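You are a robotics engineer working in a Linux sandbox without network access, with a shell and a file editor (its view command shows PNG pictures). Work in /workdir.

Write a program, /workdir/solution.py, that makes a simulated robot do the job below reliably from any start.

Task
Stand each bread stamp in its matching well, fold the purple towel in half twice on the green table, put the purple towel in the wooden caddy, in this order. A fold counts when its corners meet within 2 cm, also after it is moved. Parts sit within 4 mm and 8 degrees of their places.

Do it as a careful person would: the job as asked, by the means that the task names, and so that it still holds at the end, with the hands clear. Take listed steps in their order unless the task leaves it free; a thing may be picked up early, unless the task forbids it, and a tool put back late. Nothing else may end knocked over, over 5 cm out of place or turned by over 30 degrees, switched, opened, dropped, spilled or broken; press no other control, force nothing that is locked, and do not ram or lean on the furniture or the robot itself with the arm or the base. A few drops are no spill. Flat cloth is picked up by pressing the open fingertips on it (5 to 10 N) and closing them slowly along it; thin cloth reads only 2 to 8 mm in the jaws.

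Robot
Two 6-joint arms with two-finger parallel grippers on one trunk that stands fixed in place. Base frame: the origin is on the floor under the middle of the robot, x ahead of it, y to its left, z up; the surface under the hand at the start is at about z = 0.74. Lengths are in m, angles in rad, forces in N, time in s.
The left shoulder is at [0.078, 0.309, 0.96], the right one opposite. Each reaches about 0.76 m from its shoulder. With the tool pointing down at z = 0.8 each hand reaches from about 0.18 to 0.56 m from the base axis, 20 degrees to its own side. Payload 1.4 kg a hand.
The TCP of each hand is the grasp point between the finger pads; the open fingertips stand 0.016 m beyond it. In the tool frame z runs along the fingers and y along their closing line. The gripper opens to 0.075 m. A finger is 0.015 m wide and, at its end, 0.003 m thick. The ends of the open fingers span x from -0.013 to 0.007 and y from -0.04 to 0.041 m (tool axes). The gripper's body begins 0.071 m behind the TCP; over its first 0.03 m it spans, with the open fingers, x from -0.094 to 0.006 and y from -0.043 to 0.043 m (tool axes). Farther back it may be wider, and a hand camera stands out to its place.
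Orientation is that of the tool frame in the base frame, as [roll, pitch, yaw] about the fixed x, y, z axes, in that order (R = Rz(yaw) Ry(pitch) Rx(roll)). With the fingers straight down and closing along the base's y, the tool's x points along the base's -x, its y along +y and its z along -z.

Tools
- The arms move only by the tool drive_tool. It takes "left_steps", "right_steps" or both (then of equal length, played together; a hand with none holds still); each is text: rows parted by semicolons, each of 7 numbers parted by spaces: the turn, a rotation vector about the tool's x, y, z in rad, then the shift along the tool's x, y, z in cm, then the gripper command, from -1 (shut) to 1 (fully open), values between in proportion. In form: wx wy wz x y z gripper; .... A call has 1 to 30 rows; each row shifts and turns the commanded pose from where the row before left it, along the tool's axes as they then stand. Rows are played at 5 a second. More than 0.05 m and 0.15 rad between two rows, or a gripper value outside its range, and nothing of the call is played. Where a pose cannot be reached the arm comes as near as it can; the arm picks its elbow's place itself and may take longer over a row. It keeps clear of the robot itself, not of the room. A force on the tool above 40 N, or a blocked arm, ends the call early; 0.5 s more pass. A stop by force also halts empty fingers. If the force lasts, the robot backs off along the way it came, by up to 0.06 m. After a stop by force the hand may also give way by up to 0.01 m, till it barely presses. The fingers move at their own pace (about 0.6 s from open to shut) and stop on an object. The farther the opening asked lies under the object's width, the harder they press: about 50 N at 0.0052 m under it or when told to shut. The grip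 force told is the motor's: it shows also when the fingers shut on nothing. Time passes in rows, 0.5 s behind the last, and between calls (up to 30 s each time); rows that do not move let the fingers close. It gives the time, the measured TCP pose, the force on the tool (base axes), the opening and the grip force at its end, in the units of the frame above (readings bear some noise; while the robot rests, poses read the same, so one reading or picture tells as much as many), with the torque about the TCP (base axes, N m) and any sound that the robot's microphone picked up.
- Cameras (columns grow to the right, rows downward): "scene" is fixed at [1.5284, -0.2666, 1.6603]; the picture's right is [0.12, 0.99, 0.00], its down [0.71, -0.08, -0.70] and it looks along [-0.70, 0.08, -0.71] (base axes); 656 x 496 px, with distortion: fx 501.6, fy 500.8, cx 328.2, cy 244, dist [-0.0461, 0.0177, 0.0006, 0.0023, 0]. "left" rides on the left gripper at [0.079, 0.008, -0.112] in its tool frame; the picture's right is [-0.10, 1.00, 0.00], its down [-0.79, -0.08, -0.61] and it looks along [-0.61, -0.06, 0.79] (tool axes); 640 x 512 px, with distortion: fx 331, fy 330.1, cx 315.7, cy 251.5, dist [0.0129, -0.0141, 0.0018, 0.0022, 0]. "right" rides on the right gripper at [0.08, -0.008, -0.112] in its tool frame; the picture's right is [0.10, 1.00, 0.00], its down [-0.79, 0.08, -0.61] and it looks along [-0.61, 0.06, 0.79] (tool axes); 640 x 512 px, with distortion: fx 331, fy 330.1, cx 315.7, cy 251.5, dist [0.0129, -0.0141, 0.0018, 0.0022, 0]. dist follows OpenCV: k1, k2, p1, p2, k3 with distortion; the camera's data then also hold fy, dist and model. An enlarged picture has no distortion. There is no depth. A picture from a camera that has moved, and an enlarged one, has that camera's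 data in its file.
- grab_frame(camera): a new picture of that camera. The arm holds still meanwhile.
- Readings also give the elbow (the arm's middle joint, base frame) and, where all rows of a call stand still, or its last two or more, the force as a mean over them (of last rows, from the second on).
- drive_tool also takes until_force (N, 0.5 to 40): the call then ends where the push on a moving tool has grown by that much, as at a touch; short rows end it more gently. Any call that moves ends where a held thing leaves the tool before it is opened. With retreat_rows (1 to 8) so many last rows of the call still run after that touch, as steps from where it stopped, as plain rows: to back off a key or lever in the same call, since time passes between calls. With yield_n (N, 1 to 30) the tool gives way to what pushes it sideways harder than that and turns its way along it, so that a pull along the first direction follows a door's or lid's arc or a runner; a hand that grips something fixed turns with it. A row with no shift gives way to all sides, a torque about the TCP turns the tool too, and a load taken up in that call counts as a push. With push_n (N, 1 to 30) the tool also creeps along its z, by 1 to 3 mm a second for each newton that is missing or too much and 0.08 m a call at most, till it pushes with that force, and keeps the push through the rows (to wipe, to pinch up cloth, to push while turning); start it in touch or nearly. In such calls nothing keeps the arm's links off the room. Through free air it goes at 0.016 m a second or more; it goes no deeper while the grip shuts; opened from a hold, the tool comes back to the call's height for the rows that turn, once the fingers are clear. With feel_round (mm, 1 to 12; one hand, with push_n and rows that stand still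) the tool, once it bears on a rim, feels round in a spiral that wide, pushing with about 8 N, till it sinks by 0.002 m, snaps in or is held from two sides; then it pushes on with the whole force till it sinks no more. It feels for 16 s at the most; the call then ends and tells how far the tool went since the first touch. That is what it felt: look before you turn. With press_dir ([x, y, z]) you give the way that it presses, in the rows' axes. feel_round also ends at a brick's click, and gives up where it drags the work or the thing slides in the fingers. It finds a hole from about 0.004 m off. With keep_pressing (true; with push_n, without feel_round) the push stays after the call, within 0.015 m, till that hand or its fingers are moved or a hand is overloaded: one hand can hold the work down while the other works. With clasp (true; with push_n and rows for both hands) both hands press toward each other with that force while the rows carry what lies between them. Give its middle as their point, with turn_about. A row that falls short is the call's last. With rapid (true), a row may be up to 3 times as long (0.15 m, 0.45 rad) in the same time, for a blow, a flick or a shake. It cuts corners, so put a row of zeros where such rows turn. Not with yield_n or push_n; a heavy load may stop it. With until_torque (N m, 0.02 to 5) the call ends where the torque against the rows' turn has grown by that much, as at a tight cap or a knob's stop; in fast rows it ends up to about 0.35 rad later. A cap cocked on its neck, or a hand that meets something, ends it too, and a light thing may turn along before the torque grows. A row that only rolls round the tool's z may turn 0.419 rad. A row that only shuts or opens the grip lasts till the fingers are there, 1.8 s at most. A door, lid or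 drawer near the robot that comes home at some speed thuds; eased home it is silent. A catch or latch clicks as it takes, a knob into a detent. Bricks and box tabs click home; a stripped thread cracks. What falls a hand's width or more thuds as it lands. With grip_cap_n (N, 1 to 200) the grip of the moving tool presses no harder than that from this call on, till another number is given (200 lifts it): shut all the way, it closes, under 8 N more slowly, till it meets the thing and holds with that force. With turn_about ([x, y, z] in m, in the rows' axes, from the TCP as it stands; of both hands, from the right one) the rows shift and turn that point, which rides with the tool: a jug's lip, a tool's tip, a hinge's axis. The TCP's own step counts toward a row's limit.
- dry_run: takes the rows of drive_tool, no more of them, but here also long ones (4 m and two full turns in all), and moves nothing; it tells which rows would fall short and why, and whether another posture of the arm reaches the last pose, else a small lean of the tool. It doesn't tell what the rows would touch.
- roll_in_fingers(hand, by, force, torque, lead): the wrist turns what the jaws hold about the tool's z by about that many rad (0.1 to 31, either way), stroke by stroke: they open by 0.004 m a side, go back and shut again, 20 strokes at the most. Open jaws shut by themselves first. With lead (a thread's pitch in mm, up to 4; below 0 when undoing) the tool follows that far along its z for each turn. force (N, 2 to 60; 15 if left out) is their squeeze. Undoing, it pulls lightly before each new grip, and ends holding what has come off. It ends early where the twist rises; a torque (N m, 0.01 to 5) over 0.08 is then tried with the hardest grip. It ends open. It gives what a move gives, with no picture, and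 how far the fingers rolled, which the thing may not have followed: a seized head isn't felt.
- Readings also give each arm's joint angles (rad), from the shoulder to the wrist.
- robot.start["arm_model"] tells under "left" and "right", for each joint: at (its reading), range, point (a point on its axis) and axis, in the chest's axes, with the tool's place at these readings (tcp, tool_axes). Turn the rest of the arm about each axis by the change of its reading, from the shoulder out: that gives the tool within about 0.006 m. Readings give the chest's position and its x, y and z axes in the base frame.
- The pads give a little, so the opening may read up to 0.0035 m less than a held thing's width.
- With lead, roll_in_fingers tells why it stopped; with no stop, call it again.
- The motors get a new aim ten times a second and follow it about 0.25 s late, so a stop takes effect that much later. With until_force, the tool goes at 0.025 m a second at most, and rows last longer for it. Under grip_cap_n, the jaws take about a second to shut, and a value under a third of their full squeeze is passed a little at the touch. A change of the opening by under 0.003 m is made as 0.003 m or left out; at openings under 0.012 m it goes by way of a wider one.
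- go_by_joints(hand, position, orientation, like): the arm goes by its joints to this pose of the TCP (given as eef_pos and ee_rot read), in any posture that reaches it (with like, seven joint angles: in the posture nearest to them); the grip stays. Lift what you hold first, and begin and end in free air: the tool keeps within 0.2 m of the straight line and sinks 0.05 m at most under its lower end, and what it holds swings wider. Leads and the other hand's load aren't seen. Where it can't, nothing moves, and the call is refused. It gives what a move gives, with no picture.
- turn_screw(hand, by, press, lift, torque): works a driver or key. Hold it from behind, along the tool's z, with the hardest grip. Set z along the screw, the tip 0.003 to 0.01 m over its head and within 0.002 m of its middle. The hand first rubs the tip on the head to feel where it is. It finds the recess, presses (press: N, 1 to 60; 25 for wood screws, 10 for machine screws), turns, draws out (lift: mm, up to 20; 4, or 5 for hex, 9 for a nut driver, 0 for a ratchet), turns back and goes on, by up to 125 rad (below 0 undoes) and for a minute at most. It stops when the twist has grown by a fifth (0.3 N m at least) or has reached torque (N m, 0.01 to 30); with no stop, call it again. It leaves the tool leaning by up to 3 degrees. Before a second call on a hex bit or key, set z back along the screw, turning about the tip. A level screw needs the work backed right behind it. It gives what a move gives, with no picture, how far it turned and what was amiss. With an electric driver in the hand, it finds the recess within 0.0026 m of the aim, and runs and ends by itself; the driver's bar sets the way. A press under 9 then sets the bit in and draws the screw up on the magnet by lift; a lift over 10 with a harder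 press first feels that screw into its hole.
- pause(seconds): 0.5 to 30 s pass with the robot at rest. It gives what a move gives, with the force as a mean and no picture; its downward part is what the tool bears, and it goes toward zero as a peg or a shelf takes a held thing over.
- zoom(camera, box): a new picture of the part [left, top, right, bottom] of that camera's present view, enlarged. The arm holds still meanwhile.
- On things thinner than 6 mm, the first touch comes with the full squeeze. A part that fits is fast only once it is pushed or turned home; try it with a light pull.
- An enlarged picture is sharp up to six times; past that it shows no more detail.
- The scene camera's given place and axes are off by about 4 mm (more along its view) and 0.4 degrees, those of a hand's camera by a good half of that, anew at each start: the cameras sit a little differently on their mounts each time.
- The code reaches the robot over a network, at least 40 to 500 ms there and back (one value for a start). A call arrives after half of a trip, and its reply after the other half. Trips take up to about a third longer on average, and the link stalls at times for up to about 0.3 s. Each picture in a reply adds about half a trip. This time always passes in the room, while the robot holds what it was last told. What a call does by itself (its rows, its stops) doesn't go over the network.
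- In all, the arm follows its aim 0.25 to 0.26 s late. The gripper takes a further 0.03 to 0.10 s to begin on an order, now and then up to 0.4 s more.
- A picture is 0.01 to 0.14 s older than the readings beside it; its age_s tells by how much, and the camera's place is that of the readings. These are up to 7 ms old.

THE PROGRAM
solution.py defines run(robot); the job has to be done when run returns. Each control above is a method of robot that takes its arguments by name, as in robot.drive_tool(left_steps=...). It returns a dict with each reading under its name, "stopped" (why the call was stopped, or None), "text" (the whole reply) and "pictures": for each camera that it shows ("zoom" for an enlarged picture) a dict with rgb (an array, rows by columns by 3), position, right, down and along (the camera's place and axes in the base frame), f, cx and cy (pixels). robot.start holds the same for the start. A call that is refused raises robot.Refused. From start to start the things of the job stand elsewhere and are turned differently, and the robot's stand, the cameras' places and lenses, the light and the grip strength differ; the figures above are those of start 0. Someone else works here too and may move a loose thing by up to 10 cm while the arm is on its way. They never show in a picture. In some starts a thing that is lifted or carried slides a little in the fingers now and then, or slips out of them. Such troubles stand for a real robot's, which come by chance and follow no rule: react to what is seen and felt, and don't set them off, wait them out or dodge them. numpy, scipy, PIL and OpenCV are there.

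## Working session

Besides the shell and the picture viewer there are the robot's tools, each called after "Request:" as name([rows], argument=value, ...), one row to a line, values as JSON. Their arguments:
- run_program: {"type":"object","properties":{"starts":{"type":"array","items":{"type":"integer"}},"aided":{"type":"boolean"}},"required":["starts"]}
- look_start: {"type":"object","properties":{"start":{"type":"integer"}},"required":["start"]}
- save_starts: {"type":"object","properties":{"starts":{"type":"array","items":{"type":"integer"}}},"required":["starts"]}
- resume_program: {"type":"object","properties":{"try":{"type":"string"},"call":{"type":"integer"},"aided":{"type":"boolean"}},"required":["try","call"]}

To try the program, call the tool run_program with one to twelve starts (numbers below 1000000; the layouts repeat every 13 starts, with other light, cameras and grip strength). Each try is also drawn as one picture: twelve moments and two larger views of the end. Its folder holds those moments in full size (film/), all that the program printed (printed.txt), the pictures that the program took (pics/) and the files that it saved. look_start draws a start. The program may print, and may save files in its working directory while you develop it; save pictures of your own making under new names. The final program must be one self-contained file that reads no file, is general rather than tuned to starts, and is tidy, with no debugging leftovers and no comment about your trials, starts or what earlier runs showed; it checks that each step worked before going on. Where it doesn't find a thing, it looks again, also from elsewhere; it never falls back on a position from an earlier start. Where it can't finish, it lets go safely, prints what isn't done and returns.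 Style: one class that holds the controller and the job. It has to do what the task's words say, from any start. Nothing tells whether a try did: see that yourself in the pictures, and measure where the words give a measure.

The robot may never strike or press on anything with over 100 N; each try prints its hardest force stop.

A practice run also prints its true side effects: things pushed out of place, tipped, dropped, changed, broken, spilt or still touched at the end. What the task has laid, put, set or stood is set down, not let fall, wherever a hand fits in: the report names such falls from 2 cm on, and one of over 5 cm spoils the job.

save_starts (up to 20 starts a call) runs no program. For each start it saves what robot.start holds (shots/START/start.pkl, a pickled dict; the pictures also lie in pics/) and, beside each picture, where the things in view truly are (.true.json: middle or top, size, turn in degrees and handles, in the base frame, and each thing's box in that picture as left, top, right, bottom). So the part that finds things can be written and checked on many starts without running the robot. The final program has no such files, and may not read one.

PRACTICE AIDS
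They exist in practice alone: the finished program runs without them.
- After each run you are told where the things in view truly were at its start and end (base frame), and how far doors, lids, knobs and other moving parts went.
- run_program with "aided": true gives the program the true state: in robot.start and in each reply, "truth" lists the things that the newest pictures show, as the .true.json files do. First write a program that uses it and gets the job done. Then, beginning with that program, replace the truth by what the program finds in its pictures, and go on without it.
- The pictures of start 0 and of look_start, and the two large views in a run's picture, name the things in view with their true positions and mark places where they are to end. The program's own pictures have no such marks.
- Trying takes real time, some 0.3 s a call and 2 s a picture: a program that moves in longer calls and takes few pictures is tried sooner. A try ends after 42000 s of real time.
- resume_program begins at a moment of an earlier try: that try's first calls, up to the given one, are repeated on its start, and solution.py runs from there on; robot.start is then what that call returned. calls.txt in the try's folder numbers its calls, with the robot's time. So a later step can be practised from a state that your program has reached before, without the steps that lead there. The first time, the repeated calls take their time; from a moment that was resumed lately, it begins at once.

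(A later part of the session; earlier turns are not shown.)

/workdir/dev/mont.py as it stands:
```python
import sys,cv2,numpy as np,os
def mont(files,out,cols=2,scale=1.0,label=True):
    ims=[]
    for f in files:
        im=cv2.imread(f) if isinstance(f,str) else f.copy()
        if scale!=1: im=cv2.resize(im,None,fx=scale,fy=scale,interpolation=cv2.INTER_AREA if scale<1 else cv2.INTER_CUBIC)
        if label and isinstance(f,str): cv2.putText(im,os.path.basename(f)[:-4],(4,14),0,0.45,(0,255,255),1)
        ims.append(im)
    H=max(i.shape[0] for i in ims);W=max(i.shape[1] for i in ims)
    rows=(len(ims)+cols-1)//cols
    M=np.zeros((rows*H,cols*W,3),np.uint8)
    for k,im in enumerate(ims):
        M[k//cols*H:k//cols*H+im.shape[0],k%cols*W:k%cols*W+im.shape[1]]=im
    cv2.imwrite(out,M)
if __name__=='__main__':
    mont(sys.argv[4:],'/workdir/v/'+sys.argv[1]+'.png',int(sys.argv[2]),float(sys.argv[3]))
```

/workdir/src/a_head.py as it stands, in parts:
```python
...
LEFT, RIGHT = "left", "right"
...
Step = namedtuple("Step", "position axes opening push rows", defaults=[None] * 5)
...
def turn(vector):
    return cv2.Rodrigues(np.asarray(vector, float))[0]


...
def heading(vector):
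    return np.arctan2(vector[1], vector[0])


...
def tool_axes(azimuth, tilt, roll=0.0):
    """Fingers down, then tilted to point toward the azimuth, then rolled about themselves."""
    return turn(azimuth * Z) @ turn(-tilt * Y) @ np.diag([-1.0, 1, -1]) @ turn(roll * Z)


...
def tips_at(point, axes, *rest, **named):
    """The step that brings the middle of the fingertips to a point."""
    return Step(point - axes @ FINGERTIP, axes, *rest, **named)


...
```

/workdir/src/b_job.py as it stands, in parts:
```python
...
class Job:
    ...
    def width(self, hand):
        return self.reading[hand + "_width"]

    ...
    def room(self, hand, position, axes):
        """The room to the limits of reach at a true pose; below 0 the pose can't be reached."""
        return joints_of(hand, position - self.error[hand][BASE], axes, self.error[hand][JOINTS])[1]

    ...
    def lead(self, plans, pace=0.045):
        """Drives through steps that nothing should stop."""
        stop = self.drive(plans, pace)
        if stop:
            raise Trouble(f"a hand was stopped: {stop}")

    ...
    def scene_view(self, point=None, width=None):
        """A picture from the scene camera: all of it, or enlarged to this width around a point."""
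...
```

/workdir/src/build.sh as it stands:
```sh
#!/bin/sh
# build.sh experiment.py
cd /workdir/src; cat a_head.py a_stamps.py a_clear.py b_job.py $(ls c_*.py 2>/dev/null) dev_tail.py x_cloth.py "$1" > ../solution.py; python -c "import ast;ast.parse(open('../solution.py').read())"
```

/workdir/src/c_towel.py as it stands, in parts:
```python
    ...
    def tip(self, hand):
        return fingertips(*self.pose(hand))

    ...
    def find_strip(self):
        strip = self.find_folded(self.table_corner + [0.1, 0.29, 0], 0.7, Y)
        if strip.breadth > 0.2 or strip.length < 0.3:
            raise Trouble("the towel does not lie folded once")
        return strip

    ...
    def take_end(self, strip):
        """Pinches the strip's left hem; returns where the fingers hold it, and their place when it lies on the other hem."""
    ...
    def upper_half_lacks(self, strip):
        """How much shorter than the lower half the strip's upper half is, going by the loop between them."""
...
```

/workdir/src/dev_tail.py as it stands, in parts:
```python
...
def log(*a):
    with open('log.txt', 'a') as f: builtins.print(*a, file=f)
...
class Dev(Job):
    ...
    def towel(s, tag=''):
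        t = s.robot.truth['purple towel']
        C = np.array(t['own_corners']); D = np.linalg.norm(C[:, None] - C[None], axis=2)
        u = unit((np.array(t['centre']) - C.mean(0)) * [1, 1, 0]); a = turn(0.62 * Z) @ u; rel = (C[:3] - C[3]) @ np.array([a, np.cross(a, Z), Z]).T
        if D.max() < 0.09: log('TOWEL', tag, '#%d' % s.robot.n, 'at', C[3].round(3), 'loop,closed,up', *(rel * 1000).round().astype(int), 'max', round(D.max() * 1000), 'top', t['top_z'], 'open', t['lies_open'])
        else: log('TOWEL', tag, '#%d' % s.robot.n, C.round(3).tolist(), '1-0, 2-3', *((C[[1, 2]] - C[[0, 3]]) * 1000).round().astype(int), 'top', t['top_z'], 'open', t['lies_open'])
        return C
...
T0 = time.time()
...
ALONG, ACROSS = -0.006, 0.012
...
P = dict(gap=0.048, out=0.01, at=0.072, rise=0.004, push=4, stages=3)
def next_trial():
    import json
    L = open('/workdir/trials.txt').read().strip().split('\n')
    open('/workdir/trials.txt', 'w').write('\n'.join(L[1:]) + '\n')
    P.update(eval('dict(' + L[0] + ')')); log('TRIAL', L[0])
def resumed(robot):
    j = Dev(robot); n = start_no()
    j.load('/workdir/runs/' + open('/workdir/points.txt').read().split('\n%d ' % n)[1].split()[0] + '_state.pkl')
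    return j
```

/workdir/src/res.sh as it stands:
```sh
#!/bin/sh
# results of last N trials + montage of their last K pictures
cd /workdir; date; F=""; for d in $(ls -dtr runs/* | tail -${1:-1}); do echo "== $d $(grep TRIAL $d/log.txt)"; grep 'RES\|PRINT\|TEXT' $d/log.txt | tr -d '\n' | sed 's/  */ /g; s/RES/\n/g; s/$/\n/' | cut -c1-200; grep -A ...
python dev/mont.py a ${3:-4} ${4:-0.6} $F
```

Request:
resume_program(try="092_start9", call=35, aided=true)

```text
start 9: the program crashed; ended at 85 s after 6 calls; force stops 0; side effects: bc towel is still touched; picture: runs/101_start9/film.png
truly, at the start (base frame, m): wooden caddy middle [0.52, 0.19, 0.755], turned 90.0 degrees; smallest bread stamp middle [0.471, 0.505, 0.754], turned -179.0 degrees; small bread stamp middle [0.665, 0.386, 0.796], turned -93.0 degrees; medium bread stamp middle [0.406, 0.4, 0.796], turned 90.0 degrees; large bread stamp middle [0.482, 0.37, 0.796], turned 176.0 degrees; largest bread stamp middle [0.574, 0.397, 0.796], turned -87.0 degrees; purple towel middle [0.511, -0.349, 0.738], its own corners [[0.709, -0.145, 0.741], [0.397, -0.094, 0.742], [0.321, -0.546, 0.73], [0.633, -0.539, 0.675]], 96% lying open; green table top [0.72, 0.07, 0.74], turned 90.0 degrees; wooden caddy top [0.52, 0.154, 0.748], turned 90.0 degrees; stamp board middle [0.54, 0.4, 0.745], turned 90.0 degrees
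truly, at the end (base frame, m): wooden caddy middle [0.52, 0.19, 0.755], turned 90.0 degrees; smallest bread stamp middle [0.471, 0.505, 0.754], turned -179.0 degrees; small bread stamp middle [0.665, 0.386, 0.796], turned -93.0 degrees; medium bread stamp middle [0.406, 0.4, 0.796], turned 90.0 degrees; large bread stamp middle [0.482, 0.37, 0.796], turned 176.0 degrees; largest bread stamp middle [0.574, 0.397, 0.796], turned -87.0 degrees; purple towel middle [0.415, -0.237, 0.742], its own corners [[0.347, -0.011, 0.741], [0.337, -0.018, 0.743], [0.349, -0.461, 0.743], [0.347, -0.455, 0.741]], 51% lying open; green table top [0.72, 0.07, 0.74], turned 90.0 degrees; wooden caddy top [0.52, 0.154, 0.748], turned 90.0 degrees; stamp board middle [0.54, 0.4, 0.745], turned 90.0 degrees
Traceback (most recent call last):
  File "solution.py", line 1671, in run
    bite, end = j.take_end(strip); log('RES w', j.width(RIGHT), 'bite', bite)
                ~~~~~~~~~~^^^^^^^
  File "solution.py", line 1431, in take_end
    bite = self.pinch({RIGHT: border_of(points, close + P['at'] * across, along) - inside * along}, {RIGHT: axes}, P['gap'], -along, P['rise'])[RIGHT]
           ~~~~~~~~~~^^^^^^^^^^^^^^^^^^^^^^^^^^^^^^^^^^^^^^^^^^^^^^^^^^^^^^^^^^^^^^^^^^^^^^^^^^^^^^^^^^^^^^^^^^^^^^^^^^^^^^^^^^^^^^^^^^^^^^^^^^
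  File "solution.py", line 1278, in pinch
    self.check_hold(*spots)
    ~~~~~~~~~~~~~~~^^^^^^^^
  File "solution.py", line 1237, in check_hold
    raise Trouble("the towel is not in the fingers")
<run_path>.Trouble: the towel is not in the fingers
```

```bash
cd /workdir; sh src/res.sh 3 2 2 0.7
```

```text
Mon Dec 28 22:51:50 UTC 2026
== runs/099_start9 TRIAL gap=0.03, out=0.01, stages=1

 w 0.002 bite [ 0.4008 -0.03 0.74 ]
 up w 0.002 [ -74. 155. -121.] [-57. 30. 6.] real 123
== runs/100_start9 TRIAL gap=0.036, out=0.01, stages=1

 w 0.0023 bite [ 0.4095 -0.0335 0.74 ]
 up w 0.0023 [-54. 27. 1.] [-63. 29. 2.] real 94
== runs/101_start9 TRIAL gap=0.036, out=-0.006, stages=1, rise=0.0005
  File "solution.py", line 1237, in check_hold
    raise Trouble("the towel is not in the fingers")
<run_path>.Trouble: the towel is not in the fingers
```

View /workdir/v/a.png

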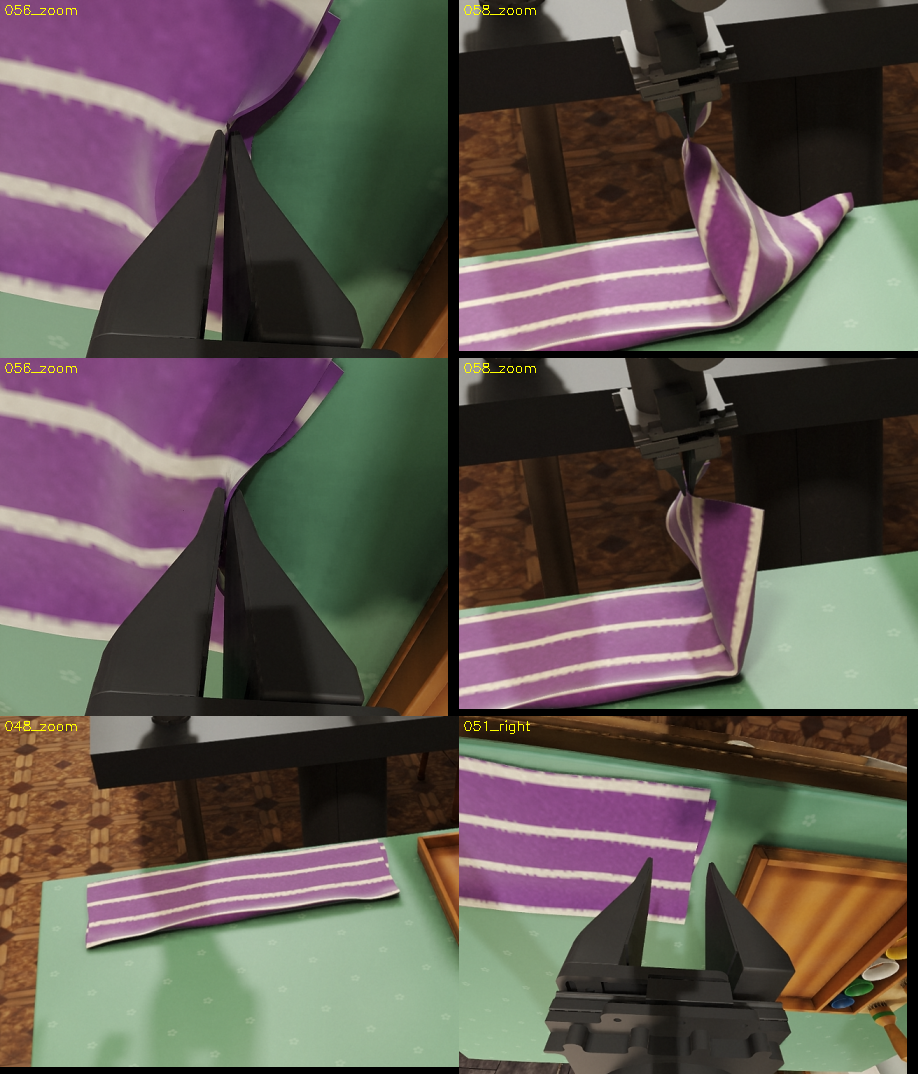

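```bash
cd /workdir; cat > src/e73.py <<'E'
def run(robot):
    global ACROSS
    j = resumed(robot); next_trial(); ACROSS = P.get('across', 0.0); strip = j.find_strip()
    bite, end = j.take_end(strip); log('RES w', j.width(RIGHT), 'bite', bite)
    along, across, span = strip.along, strip.across, (bite - end) @ strip.along
    def laid(back, height, lean, *rest, **named):
        for skew in np.arange(0, 1, 0.02):
            step = tips_at(end + back * along + height * Z, turn(lean * across) @ tool_axes(heading(across), skew), *rest, **named)
            if j.room(RIGHT, *step[:2]) > 0.06: log('skew', back, lean, skew); return step
    L, H = P['lean'], P['h']
    j.lead({RIGHT: [laid(span, 0.02, 0, push=0, rows=2), laid(span - 0.05, 0.08, 0), laid(span - 0.14, 0.14, 0.15 * L)]}, 0.03)
    j.scene_view(j.tip(RIGHT) - 0.04 * Z, 0.4); C = np.array(j.robot.truth['purple towel']['own_corners'])
    log('RES up w', j.width(RIGHT), *((C[:2] - j.tip(RIGHT)) * 1000).round())
    back = 0.05
    j.lead({RIGHT: [laid(0.17, 0.145, 0.5 * L), laid(0.1, 0.09, 0.8 * L), laid(back, H, L, rows=2)]}, 0.03)
    for _ in range(3):
        lack = j.upper_half_lacks(strip); C = np.array(j.robot.truth['purple towel']['own_corners'])
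        log('RES lack', round(lack, 4), 'back', round(back, 4), *((C[:2] - j.tip(RIGHT)) * 1000).round(), 'miss', ((j.tip(RIGHT) - end - back * along) * 1000).round())
        if lack < 0.005: break
        back = max(back - 0.9 * lack, -0.03)
        j.lead({RIGHT: [laid(back, H, L)]}, 0.015)
    j.lead({RIGHT: [laid(back - 0.004, 0.02, L), Step(opening=0.02, rows=3), laid(back - 0.05, 0.025, L), laid(back - 0.055, 0.1, 0.3)]}, 0.02)
    j.scene_view(strip.middle - 0.11 * along, 0.4); j.towel('RES'); log('real', time.time() - T0)
E
cat > trials.txt <<'E'
gap=0.038, out=0.01, stages=1, lean=0.8, h=0.04
gap=0.042, out=0.01, stages=1, lean=0.8, h=0.04, push=6, rise=0.003
E
sh src/build.sh e73.py
```

```text
(no output)
```

Request:
resume_program(try="092_start9", call=35, aided=true)

```text
start 9: the program ran to its end; ended at 100 s after 17 calls; force stops 0; side effects: none; picture: runs/102_start9/film.png
truly, at the start (base frame, m): wooden caddy middle [0.52, 0.19, 0.755], turned 90.0 degrees; smallest bread stamp middle [0.471, 0.505, 0.754], turned -179.0 degrees; small bread stamp middle [0.665, 0.386, 0.796], turned -93.0 degrees; medium bread stamp middle [0.406, 0.4, 0.796], turned 90.0 degrees; large bread stamp middle [0.482, 0.37, 0.796], turned 176.0 degrees; largest bread stamp middle [0.574, 0.397, 0.796], turned -87.0 degrees; purple towel middle [0.511, -0.349, 0.738], its own corners [[0.709, -0.145, 0.741], [0.397, -0.094, 0.742], [0.321, -0.546, 0.73], [0.633, -0.539, 0.675]], 96% lying open; green table top [0.72, 0.07, 0.74], turned 90.0 degrees; wooden caddy top [0.52, 0.154, 0.748], turned 90.0 degrees; stamp board middle [0.54, 0.4, 0.745], turned 90.0 degrees
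truly, at the end (base frame, m): wooden caddy middle [0.52, 0.19, 0.755], turned 90.0 degrees; smallest bread stamp middle [0.471, 0.505, 0.754], turned -179.0 degrees; small bread stamp middle [0.665, 0.386, 0.796], turned -93.0 degrees; medium bread stamp middle [0.406, 0.4, 0.796], turned 90.0 degrees; large bread stamp middle [0.482, 0.37, 0.796], turned 176.0 degrees; largest bread stamp middle [0.574, 0.397, 0.796], turned -87.0 degrees; purple towel middle [0.416, -0.348, 0.747], its own corners [[0.362, -0.302, 0.746], [0.369, -0.484, 0.741], [0.35, -0.466, 0.743], [0.347, -0.461, 0.741]], 28% lying open; green table top [0.72, 0.07, 0.74], turned 90.0 degrees; wooden caddy top [0.52, 0.154, 0.748], turned 90.0 degrees; noodle machine crank middle [0.626, -0.844, 0.927], turned to -0.0 degrees (shut 0.0, open 360.0); stamp board middle [0.54, 0.4, 0.745], turned 90.0 degrees; noodle tray middle [0.64, -0.9, 0.852], turned -180.0 degrees
truly, parts that move: noodle machine crank turns from 0 (shut) to 360 (open) degrees: -0 at the start, -0 to -0 on the way, -0 at the end
```

Request:
resume_program(try="092_start9", call=35, aided=true)

```text
start 9: the program ran to its end; ended at 98 s after 16 calls; force stops 0; side effects: none; picture: runs/103_start9/film.png
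truly, at the start (base frame, m): wooden caddy middle [0.52, 0.19, 0.755], turned 90.0 degrees; smallest bread stamp middle [0.471, 0.505, 0.754], turned -179.0 degrees; small bread stamp middle [0.665, 0.386, 0.796], turned -93.0 degrees; medium bread stamp middle [0.406, 0.4, 0.796], turned 90.0 degrees; large bread stamp middle [0.482, 0.37, 0.796], turned 176.0 degrees; largest bread stamp middle [0.574, 0.397, 0.796], turned -87.0 degrees; purple towel middle [0.511, -0.349, 0.738], its own corners [[0.709, -0.145, 0.741], [0.397, -0.094, 0.742], [0.321, -0.546, 0.73], [0.633, -0.539, 0.675]], 96% lying open; green table top [0.72, 0.07, 0.74], turned 90.0 degrees; wooden caddy top [0.52, 0.154, 0.748], turned 90.0 degrees; stamp board middle [0.54, 0.4, 0.745], turned 90.0 degrees
truly, at the end (base frame, m): wooden caddy middle [0.52, 0.19, 0.755], turned 90.0 degrees; smallest bread stamp middle [0.471, 0.505, 0.754], turned -179.0 degrees; small bread stamp middle [0.665, 0.386, 0.796], turned -93.0 degrees; medium bread stamp middle [0.406, 0.4, 0.796], turned 90.0 degrees; large bread stamp middle [0.482, 0.37, 0.796], turned 176.0 degrees; largest bread stamp middle [0.574, 0.397, 0.796], turned -87.0 degrees; purple towel middle [0.424, -0.338, 0.747], its own corners [[0.389, -0.406, 0.798], [0.403, -0.435, 0.744], [0.349, -0.453, 0.743], [0.347, -0.448, 0.741]], 28% lying open; green table top [0.72, 0.07, 0.74], turned 90.0 degrees; wooden caddy top [0.52, 0.154, 0.748], turned 90.0 degrees; noodle machine crank middle [0.626, -0.844, 0.927], turned to -0.0 degrees (shut 0.0, open 360.0); stamp board middle [0.54, 0.4, 0.745], turned 90.0 degrees
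truly, parts that move: noodle machine crank turns from 0 (shut) to 360 (open) degrees: -0 at the start, -0 to -0 on the way, -0 at the end
```

```bash
cd /workdir; sh src/res.sh 2 4 4 0.65; grep skew runs/103*/log.txt | tr '\n' ' '
```

```text
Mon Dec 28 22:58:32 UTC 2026
== runs/102_start9 TRIAL gap=0.038, out=0.01, stages=1, lean=0.8, h=0.04

 w 0.002 bite [ 0.4088 -0.0348 0.74 ]
 up w 0.002 [ -86. 17. -136.] [-63. 15. -22.]
 lack 0.1016 back 0.05 [-75. 147. -29.] [-58. -34. -24.] miss [-0. -2. 39.]
 lack 0.0225 back -0.03 [-65. 150. -34.] [-55. -32. -32.] miss [-0. -2. 40.]
 lack 0.0221 back -0.03 [-65. 150. -34.] [-55. -32. -32.] miss [-0. -1. 40.]TOWEL 
 #17 [[0.362, -0.302, 0.746], [0.369, -0.484, 0.741], [0.35, -0.466, 0.743], [0.347, -0.461, 0.741]] 1-0, 2-3 [ 7 -182 -5] [ 3 -5 2] top 0.776 open 0.28
== runs/103_start9 TRIAL gap=0.042, out=0.01, stages=1, lean=0.8, h=0.04, push=6, rise=0.003

 w 0.0031 bite [ 0.4066 -0.0342 0.74 ]
 up w 0.0027 [-49. 18. 22.] [-39. -42. 4.]
 lack 0.027 back 0.05 [-35. 1. 38.] [-26. -35. -29.] miss [ 0. -1. 39.]
 lack 0.0061 back 0.0257 [-36. 3. 37.] [-27. -33. -30.] miss [-0. -1. 40.]
 lack 0.0016 back 0.0202 [-35. 6. 37.] [-27. -31. -30.] miss [ 1. -1. 40.]TOWEL 
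 #16 at [ 0.347 -0.448 0.741] loop,closed,up [36 47 57] [ 6 57 3] [-5 1 2] max 83 top 0.798 open 0.28
skew 0.38834122193388354 0 0.0 skew 0.33834122193388355 0 0.0 skew 0.24834122193388353 0.12 0.0 skew 0.17 0.4 0.0 skew 0.1 0.6400000000000001 0.0 skew 0.05 0.8 0.0 skew 0.025699949156127257 0.8 0.06 skew 0.020217810987697937 0.8 0.08 skew 0.016217810987697936 0.8 0.06 skew -0.029782189012302066 0.8 0.2 skew -0.03478218901230207 0.3 0.0 
```

View /workdir/v/a.png

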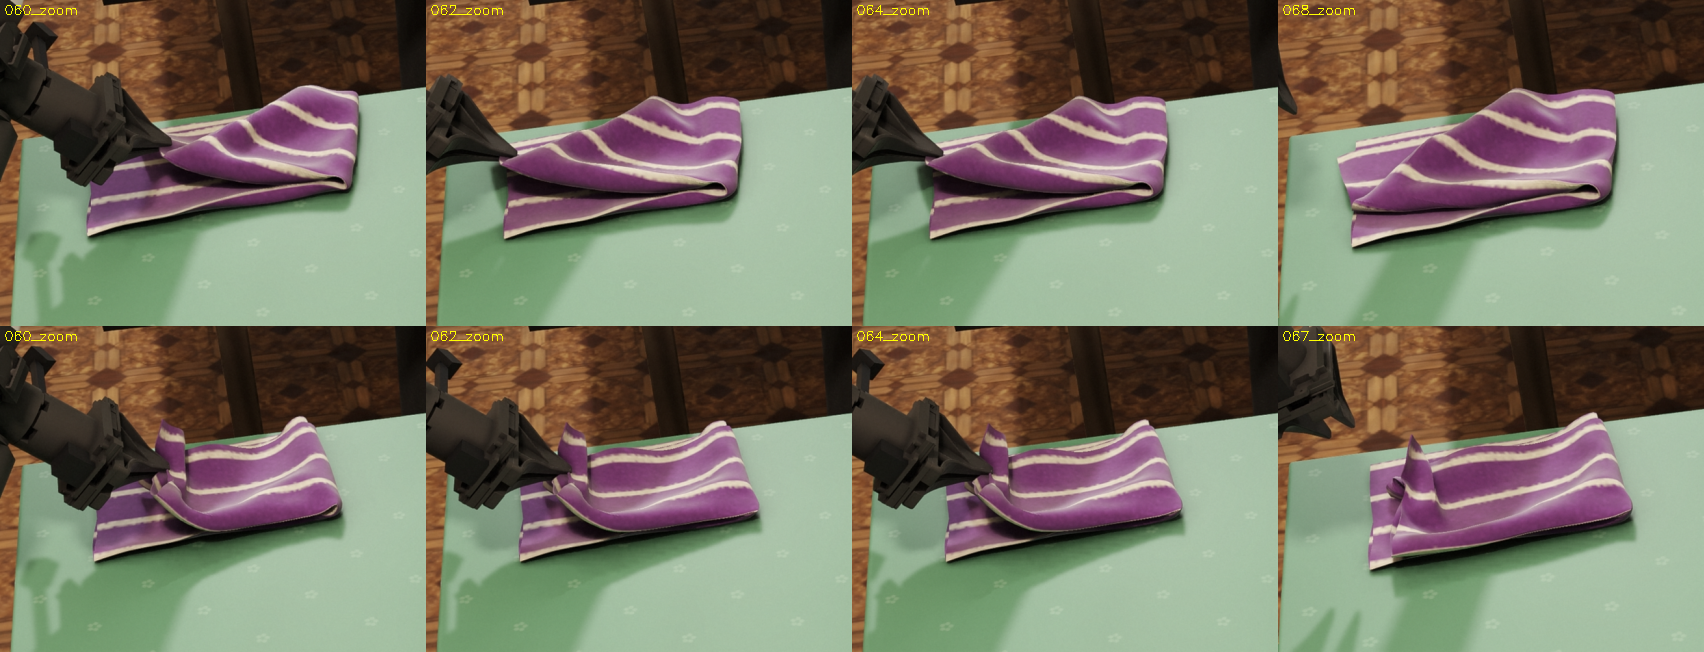

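```bash
cd /workdir; ls old | tr '\n' ' '; ls *.md *.txt 2>/dev/null; ls runs | head -70 | tr '\n' ' '; echo; for d in runs/0[1-4]*; do n=$(grep -c TOWEL $d/log.txt 2>/dev/null); [ "$n" -gt 0 ] 2>/dev/null && echo "$d $n $(grep TOWEL $d/log.txt | tail -1 | sed 's/  */ /g' | cut -c1-170)"; done | head -50
```

```text
c_towel_v1.py e1.py e10.py e11.py e12.py e13.py e14.py e15.py e16.py e17.py e18.py e19.py e2.py e20.py e21.py e22.py e23.py e24.py e25.py e26.py e27.py e28.py e29.py e3.py e30.py e31.py e32.py e33.py e34.py e35.py e36.py e37.py e38.py e39.py e4.py e40.py e41.py e42.py e43.py e44.py e45.py e46.py e47.py e48.py e49.py e5.py e50.py e51.py e52.py e53.py e54.py e55.py e56.py e57.py e58.py e59.py e6.py e60.py e61.py e62.py e63.py e64.py e65.py e67.py e68.py e69.py e7.py e70.py e71.py e8.py e9.py x_cloth.py log.txt
points.txt
trials.txt
002_start6 003_start0 004_start1 005_start1 005_start14 005_start27 005_start40 006_start1 006_start15 006_start9 007_start0 007_start10 007_start11 007_start12 007_start19 007_start2 007_start3 007_start4 007_start5 007_start6 007_start7 007_start8 008_start4 009_start4 010_start4 011_start4 012_start4 013_start4 014_start4 015_start4 016_start4 017_start4 018_start4 019_start4 020_start4 021_start4 022_start4 023_start4 024_start4 025_start4 026_start4 027_start4 028_start4 029_start4 030_start4 031_start4 032_start4 033_start4 034_start4 035_start4 036_start4 037_start4 038_start4 039_start4 040_start4 041_start4 042_start4 043_start4 044_start4 045_start4 046_start4 047_start4 048_start4 049_start4 050_start4 051_start4 052_start4 053_start0 053_start9 054_start9 
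runs/010_start4 3 TOWEL down #8 [[0.363, 0.004, 0.741], [0.388, -0.018, 0.742], [0.384, -0.396, 0.742], [0.376, -0.448, 0.742]] d01,02,03,12,13,23 [ 33. 401. 452. 378. 430. 53.] top 0.769 
runs/011_start4 4 TOWEL hang #14 [[0.347, -0.215, 0.769], [0.35, -0.213, 0.783], [0.383, -0.271, 0.787], [0.403, -0.257, 0.772]] d01,02,03,12,13,23 [14. 69. 70. 67. 70. 29.] top 1.006 open
runs/012_start4 5 TOWEL hang #15 [[0.379, -0.025, 0.807], [0.3, -0.072, 0.952], [0.356, -0.106, 0.741], [0.389, -0.106, 0.741]] d01,02,03,12,13,23 [172. 107. 105. 221. 232. 33.] top 1.003 
runs/013_start4 5 TOWEL folded #13 [[0.687, -0.048, 0.741], [0.377, -0.001, 0.742], [0.303, -0.453, 0.741], [0.611, -0.503, 0.741]] d01,02,03,12,13,23 [314. 558. 461. 458. 554. 312.] top 0
runs/014_start4 1 TOWEL start #0 [[0.667, -0.042, 0.741], [0.354, 0.006, 0.742], [0.281, -0.449, 0.741], [0.594, -0.497, 0.741]] d01,02,03,12,13,23 [317. 561. 461. 461. 557. 317.] top 0.74
runs/015_start4 2 TOWEL miss #5 [[0.656, -0.046, 0.741], [0.341, -0.013, 0.742], [0.316, -0.472, 0.741], [0.576, -0.501, 0.741]] d01,02,03,12,13,23 [317. 545. 462. 460. 542. 262.] top 0.78
runs/016_start4 6 TOWEL folded #20 [[0.569, -0.026, 0.741], [0.498, -0.028, 0.747], [0.428, -0.465, 0.744], [0.49, -0.48, 0.741]] d01,02,03,12,13,23 [ 71. 461. 461. 443. 452. 64.] top 0.76
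runs/017_start4 1 TOWEL down #5 [[0.579, -0.029, 0.741], [0.512, -0.043, 0.744], [0.447, -0.466, 0.754], [0.49, -0.48, 0.741]] d01,02,03,12,13,23 [ 69. 457. 460. 428. 438. 47.] top 0.776 o
runs/018_start4 5 TOWEL laid #35 [[0.326, 0.009, 0.741], [0.319, 0.001, 0.743], [0.324, -0.455, 0.743], [0.322, -0.451, 0.741]] d01,02,03,12,13,23 [ 11. 464. 460. 456. 452. 5.] top 0.778 o
runs/019_start4 1 TOWEL strip #3 [[0.327, 0.009, 0.741], [0.32, 0.001, 0.743], [0.324, -0.455, 0.743], [0.322, -0.451, 0.741]] d01,02,03,12,13,23 [ 11. 464. 460. 456. 452. 5.] top 0.756 op
runs/020_start4 1 TOWEL #5 [[0.327, 0.009, 0.741], [0.32, 0.001, 0.743], [0.324, -0.455, 0.743], [0.322, -0.451, 0.741]] d01,02,03,12,13,23 [ 11. 464. 460. 456. 452. 5.] top 0.756 open 0.5
runs/021_start4 4 TOWEL laid #9 [[0.343, -0.495, 0.741], [0.321, -0.471, 0.741], [0.331, -0.483, 0.745], [0.327, -0.479, 0.743]] d01,02,03,12,13,23 [33. 17. 23. 16. 10. 6.] top 0.785 open 
runs/022_start4 1 TOWEL #22 [[0.349, -0.002, 0.741], [0.329, -0.035, 0.743], [0.283, -0.421, 0.741], [0.31, -0.453, 0.742]] d01,02,03,12,13,23 [ 39. 424. 453. 389. 418. 42.] top 0.767 open
runs/023_start4 4 TOWEL folded #14 [[0.337, -0.309, 0.749], [0.328, -0.31, 0.744], [0.329, -0.317, 0.743], [0.328, -0.313, 0.741]] d01,02,03,12,13,23 [10. 13. 13. 7. 4. 5.] top 0.764 open 
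runs/024_start4 1 TOWEL folded #4 [[0.337, -0.309, 0.749], [0.328, -0.31, 0.744], [0.329, -0.317, 0.743], [0.328, -0.313, 0.741]] d01,02,03,12,13,23 [10. 13. 13. 7. 4. 5.] top 0.764 open 0
runs/025_start4 1 TOWEL pinched #4 [[0.332, -0.3, 0.748], [0.326, -0.303, 0.743], [0.328, -0.311, 0.743], [0.327, -0.306, 0.741]] d01,02,03,12,13,23 [ 8. 13. 10. 8. 4. 5.] top 0.776 open 0
runs/027_start4 4 TOWEL laid #8 [[0.487, 0.104, 0.749], [0.566, 0.1, 0.75], [0.551, 0.111, 0.771], [0.516, 0.063, 0.749]] d01,02,03,12,13,23 [79. 68. 50. 28. 62. 63.] top 0.822 open 0.21
runs/028_start4 8 TOWEL in #16 [[0.355, 0.003, 0.741], [0.368, -0.007, 0.741], [0.356, -0.017, 0.741], [0.384, -0.004, 0.741]] d01,02,03,12,13,23 [16. 20. 30. 16. 16. 31.] top 0.809 open 0
runs/030_start4 5 TOWEL in #11 [[0.405, 0.108, 0.749], [0.411, 0.096, 0.75], [0.4, 0.086, 0.749], [0.429, 0.072, 0.749]] d01,02,03,12,13,23 [13. 23. 43. 15. 30. 32.] top 0.808 open 0.2
runs/031_start4 4 TOWEL open #8 [[0.332, 0.126, 0.772], [0.333, 0.097, 0.764], [0.333, 0.074, 0.763], [0.333, 0.078, 0.759]] d01,02,03,12,13,23 [30. 53. 50. 23. 20. 6.] top 0.804 open 0.24
runs/032_start4 2 TOWEL before #6 [[0.342, -0.161, 0.744], [0.357, -0.177, 0.744], [0.36, -0.19, 0.743], [0.358, -0.186, 0.741]] d01,02,03,12,13,23 [22. 34. 30. 13. 10. 5.] top 0.829 open 
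runs/033_start4 2 TOWEL up #6 [[0.33, -0.026, 0.741], [0.321, -0.034, 0.743], [0.339, -0.405, 0.931], [0.333, -0.408, 0.923]] d01,02,03,12,13,23 [ 12. 424. 423. 416. 415. 10.] top 0.936 op
runs/034_start4 3 TOWEL folded #7 [[0.318, -0.073, 0.741], [0.311, -0.081, 0.743], [0.345, -0.075, 0.744], [0.331, -0.084, 0.747]] d01,02,03,12,13,23 [11. 27. 18. 35. 21. 17.] top 0.772 op
runs/035_start4 4 TOWEL folded #8 [[0.336, -0.069, 0.741], [0.328, -0.076, 0.743], [0.342, -0.068, 0.744], [0.332, -0.081, 0.747]] d01,02,03,12,13,23 [11. 7. 14. 16. 8. 17.] top 0.787 open
runs/036_start4 4 TOWEL folded #11 [[0.328, -0.096, 0.741], [0.32, -0.104, 0.743], [0.339, -0.093, 0.742], [0.337, -0.108, 0.754]] d01,02,03,12,13,23 [11. 11. 20. 22. 21. 19.] top 0.771 op
runs/037_start4 1 TOWEL strip #2 [[0.328, -0.096, 0.741], [0.32, -0.104, 0.743], [0.339, -0.093, 0.742], [0.337, -0.108, 0.754]] d01,02,03,12,13,23 [11. 11. 20. 22. 21. 19.] top 0.771 open
runs/038_start4 5 TOWEL open #14 [[0.314, -0.025, 0.741], [0.315, -0.022, 0.743], [0.568, 0.205, 0.754], [0.558, 0.224, 0.769]] d01,02,03,12,13,23 [ 4. 343. 350. 340. 347. 26.] top 0.782 o
runs/039_start4 2 TOWEL lift #5 [[0.349, -0.109, 0.827], [0.339, -0.107, 0.825], [0.356, -0.109, 0.838], [0.353, -0.13, 0.86]] d01,02,03,12,13,23 [10. 13. 39. 21. 44. 31.] top 0.86 open 0.
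runs/040_start4 5 TOWEL open #11 [[0.55, 0.167, 0.749], [0.553, 0.185, 0.749], [0.569, 0.202, 0.793], [0.551, 0.211, 0.796]] d01,02,03,12,13,23 [18. 59. 64. 50. 54. 20.] top 0.802 open 0.2
runs/041_start4 5 TOWEL open #15 [[0.305, 0.162, 0.771], [0.554, 0.237, 0.759], [0.568, 0.217, 0.764], [0.56, 0.219, 0.761]] d01,02,03,12,13,23 [260. 269. 261. 25. 19. 9.] top 0.799 open 0
runs/042_start4 2 TOWEL #1 [[0.337, -0.309, 0.749], [0.328, -0.31, 0.744], [0.329, -0.317, 0.743], [0.328, -0.313, 0.741]] d01,02,03,12,13,23 [10. 13. 13. 7. 4. 5.] top 0.764 open 0.27
runs/043_start4 2 TOWEL lift #7 [[0.333, -0.303, 0.829], [0.334, -0.305, 0.82], [0.33, -0.308, 0.812], [0.289, -0.294, 0.742]] d01,02,03,12,13,23 [ 9. 18. 98. 9. 91. 82.] top 0.831 open 0.
runs/044_start4 3 TOWEL strip #10 [[0.253, 0.007, 0.714], [0.248, 0.0, 0.711], [0.251, -0.456, 0.715], [0.252, -0.448, 0.711]] d01,02,03,12,13,23 [ 9. 463. 455. 456. 448. 9.] top 0.756 ope
runs/045_start4 2 TOWEL half #11 [[0.244, -0.31, 0.439], [0.226, -0.312, 0.462], [0.25, -0.273, 0.861], [0.268, -0.272, 0.837]] d01,02,03,12,13,23 [ 29. 424. 401. 402. 379. 30.] top 0.889 
runs/046_start4 5 TOWEL in #26 [[0.389, 0.101, 0.751], [0.38, 0.109, 0.749], [0.317, 0.181, 0.788], [0.316, 0.19, 0.787]] d01,02,03,12,13,23 [ 12. 114. 121. 103. 110. 9.] top 0.799 open 0.
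runs/047_start4 1 TOWEL lift #12 [[0.351, -0.22, 0.746], [0.327, -0.207, 0.744], [0.324, -0.214, 0.743], [0.322, -0.21, 0.741]] d01,02,03,12,13,23 [27. 28. 31. 8. 7. 5.] top 0.844 open 0.2
runs/048_start4 1 TOWEL lift #9 [[0.345, -0.226, 0.746], [0.33, -0.22, 0.744], [0.319, -0.23, 0.743], [0.317, -0.226, 0.741]] d01,02,03,12,13,23 [16. 26. 28. 15. 15. 5.] top 0.833 open 0.2
runs/049_start4 1 TOWEL lift #11 [[0.38, -0.232, 0.75], [0.361, -0.224, 0.744], [0.35, -0.232, 0.742], [0.348, -0.226, 0.741]] d01,02,03,12,13,23 [21. 31. 34. 14. 13. 6.] top 0.846 open 0.
```

```bash
cd /workdir; python dev/mont.py a 3 0.9 shots/0/pics/000_scene.png shots/1/pics/000_scene.png shots/3/pics/000_scene.png shots/6/pics/000_scene.png shots/9/pics/000_scene.png shots/13/pics/000_scene.png
```

```text
(no output)
```

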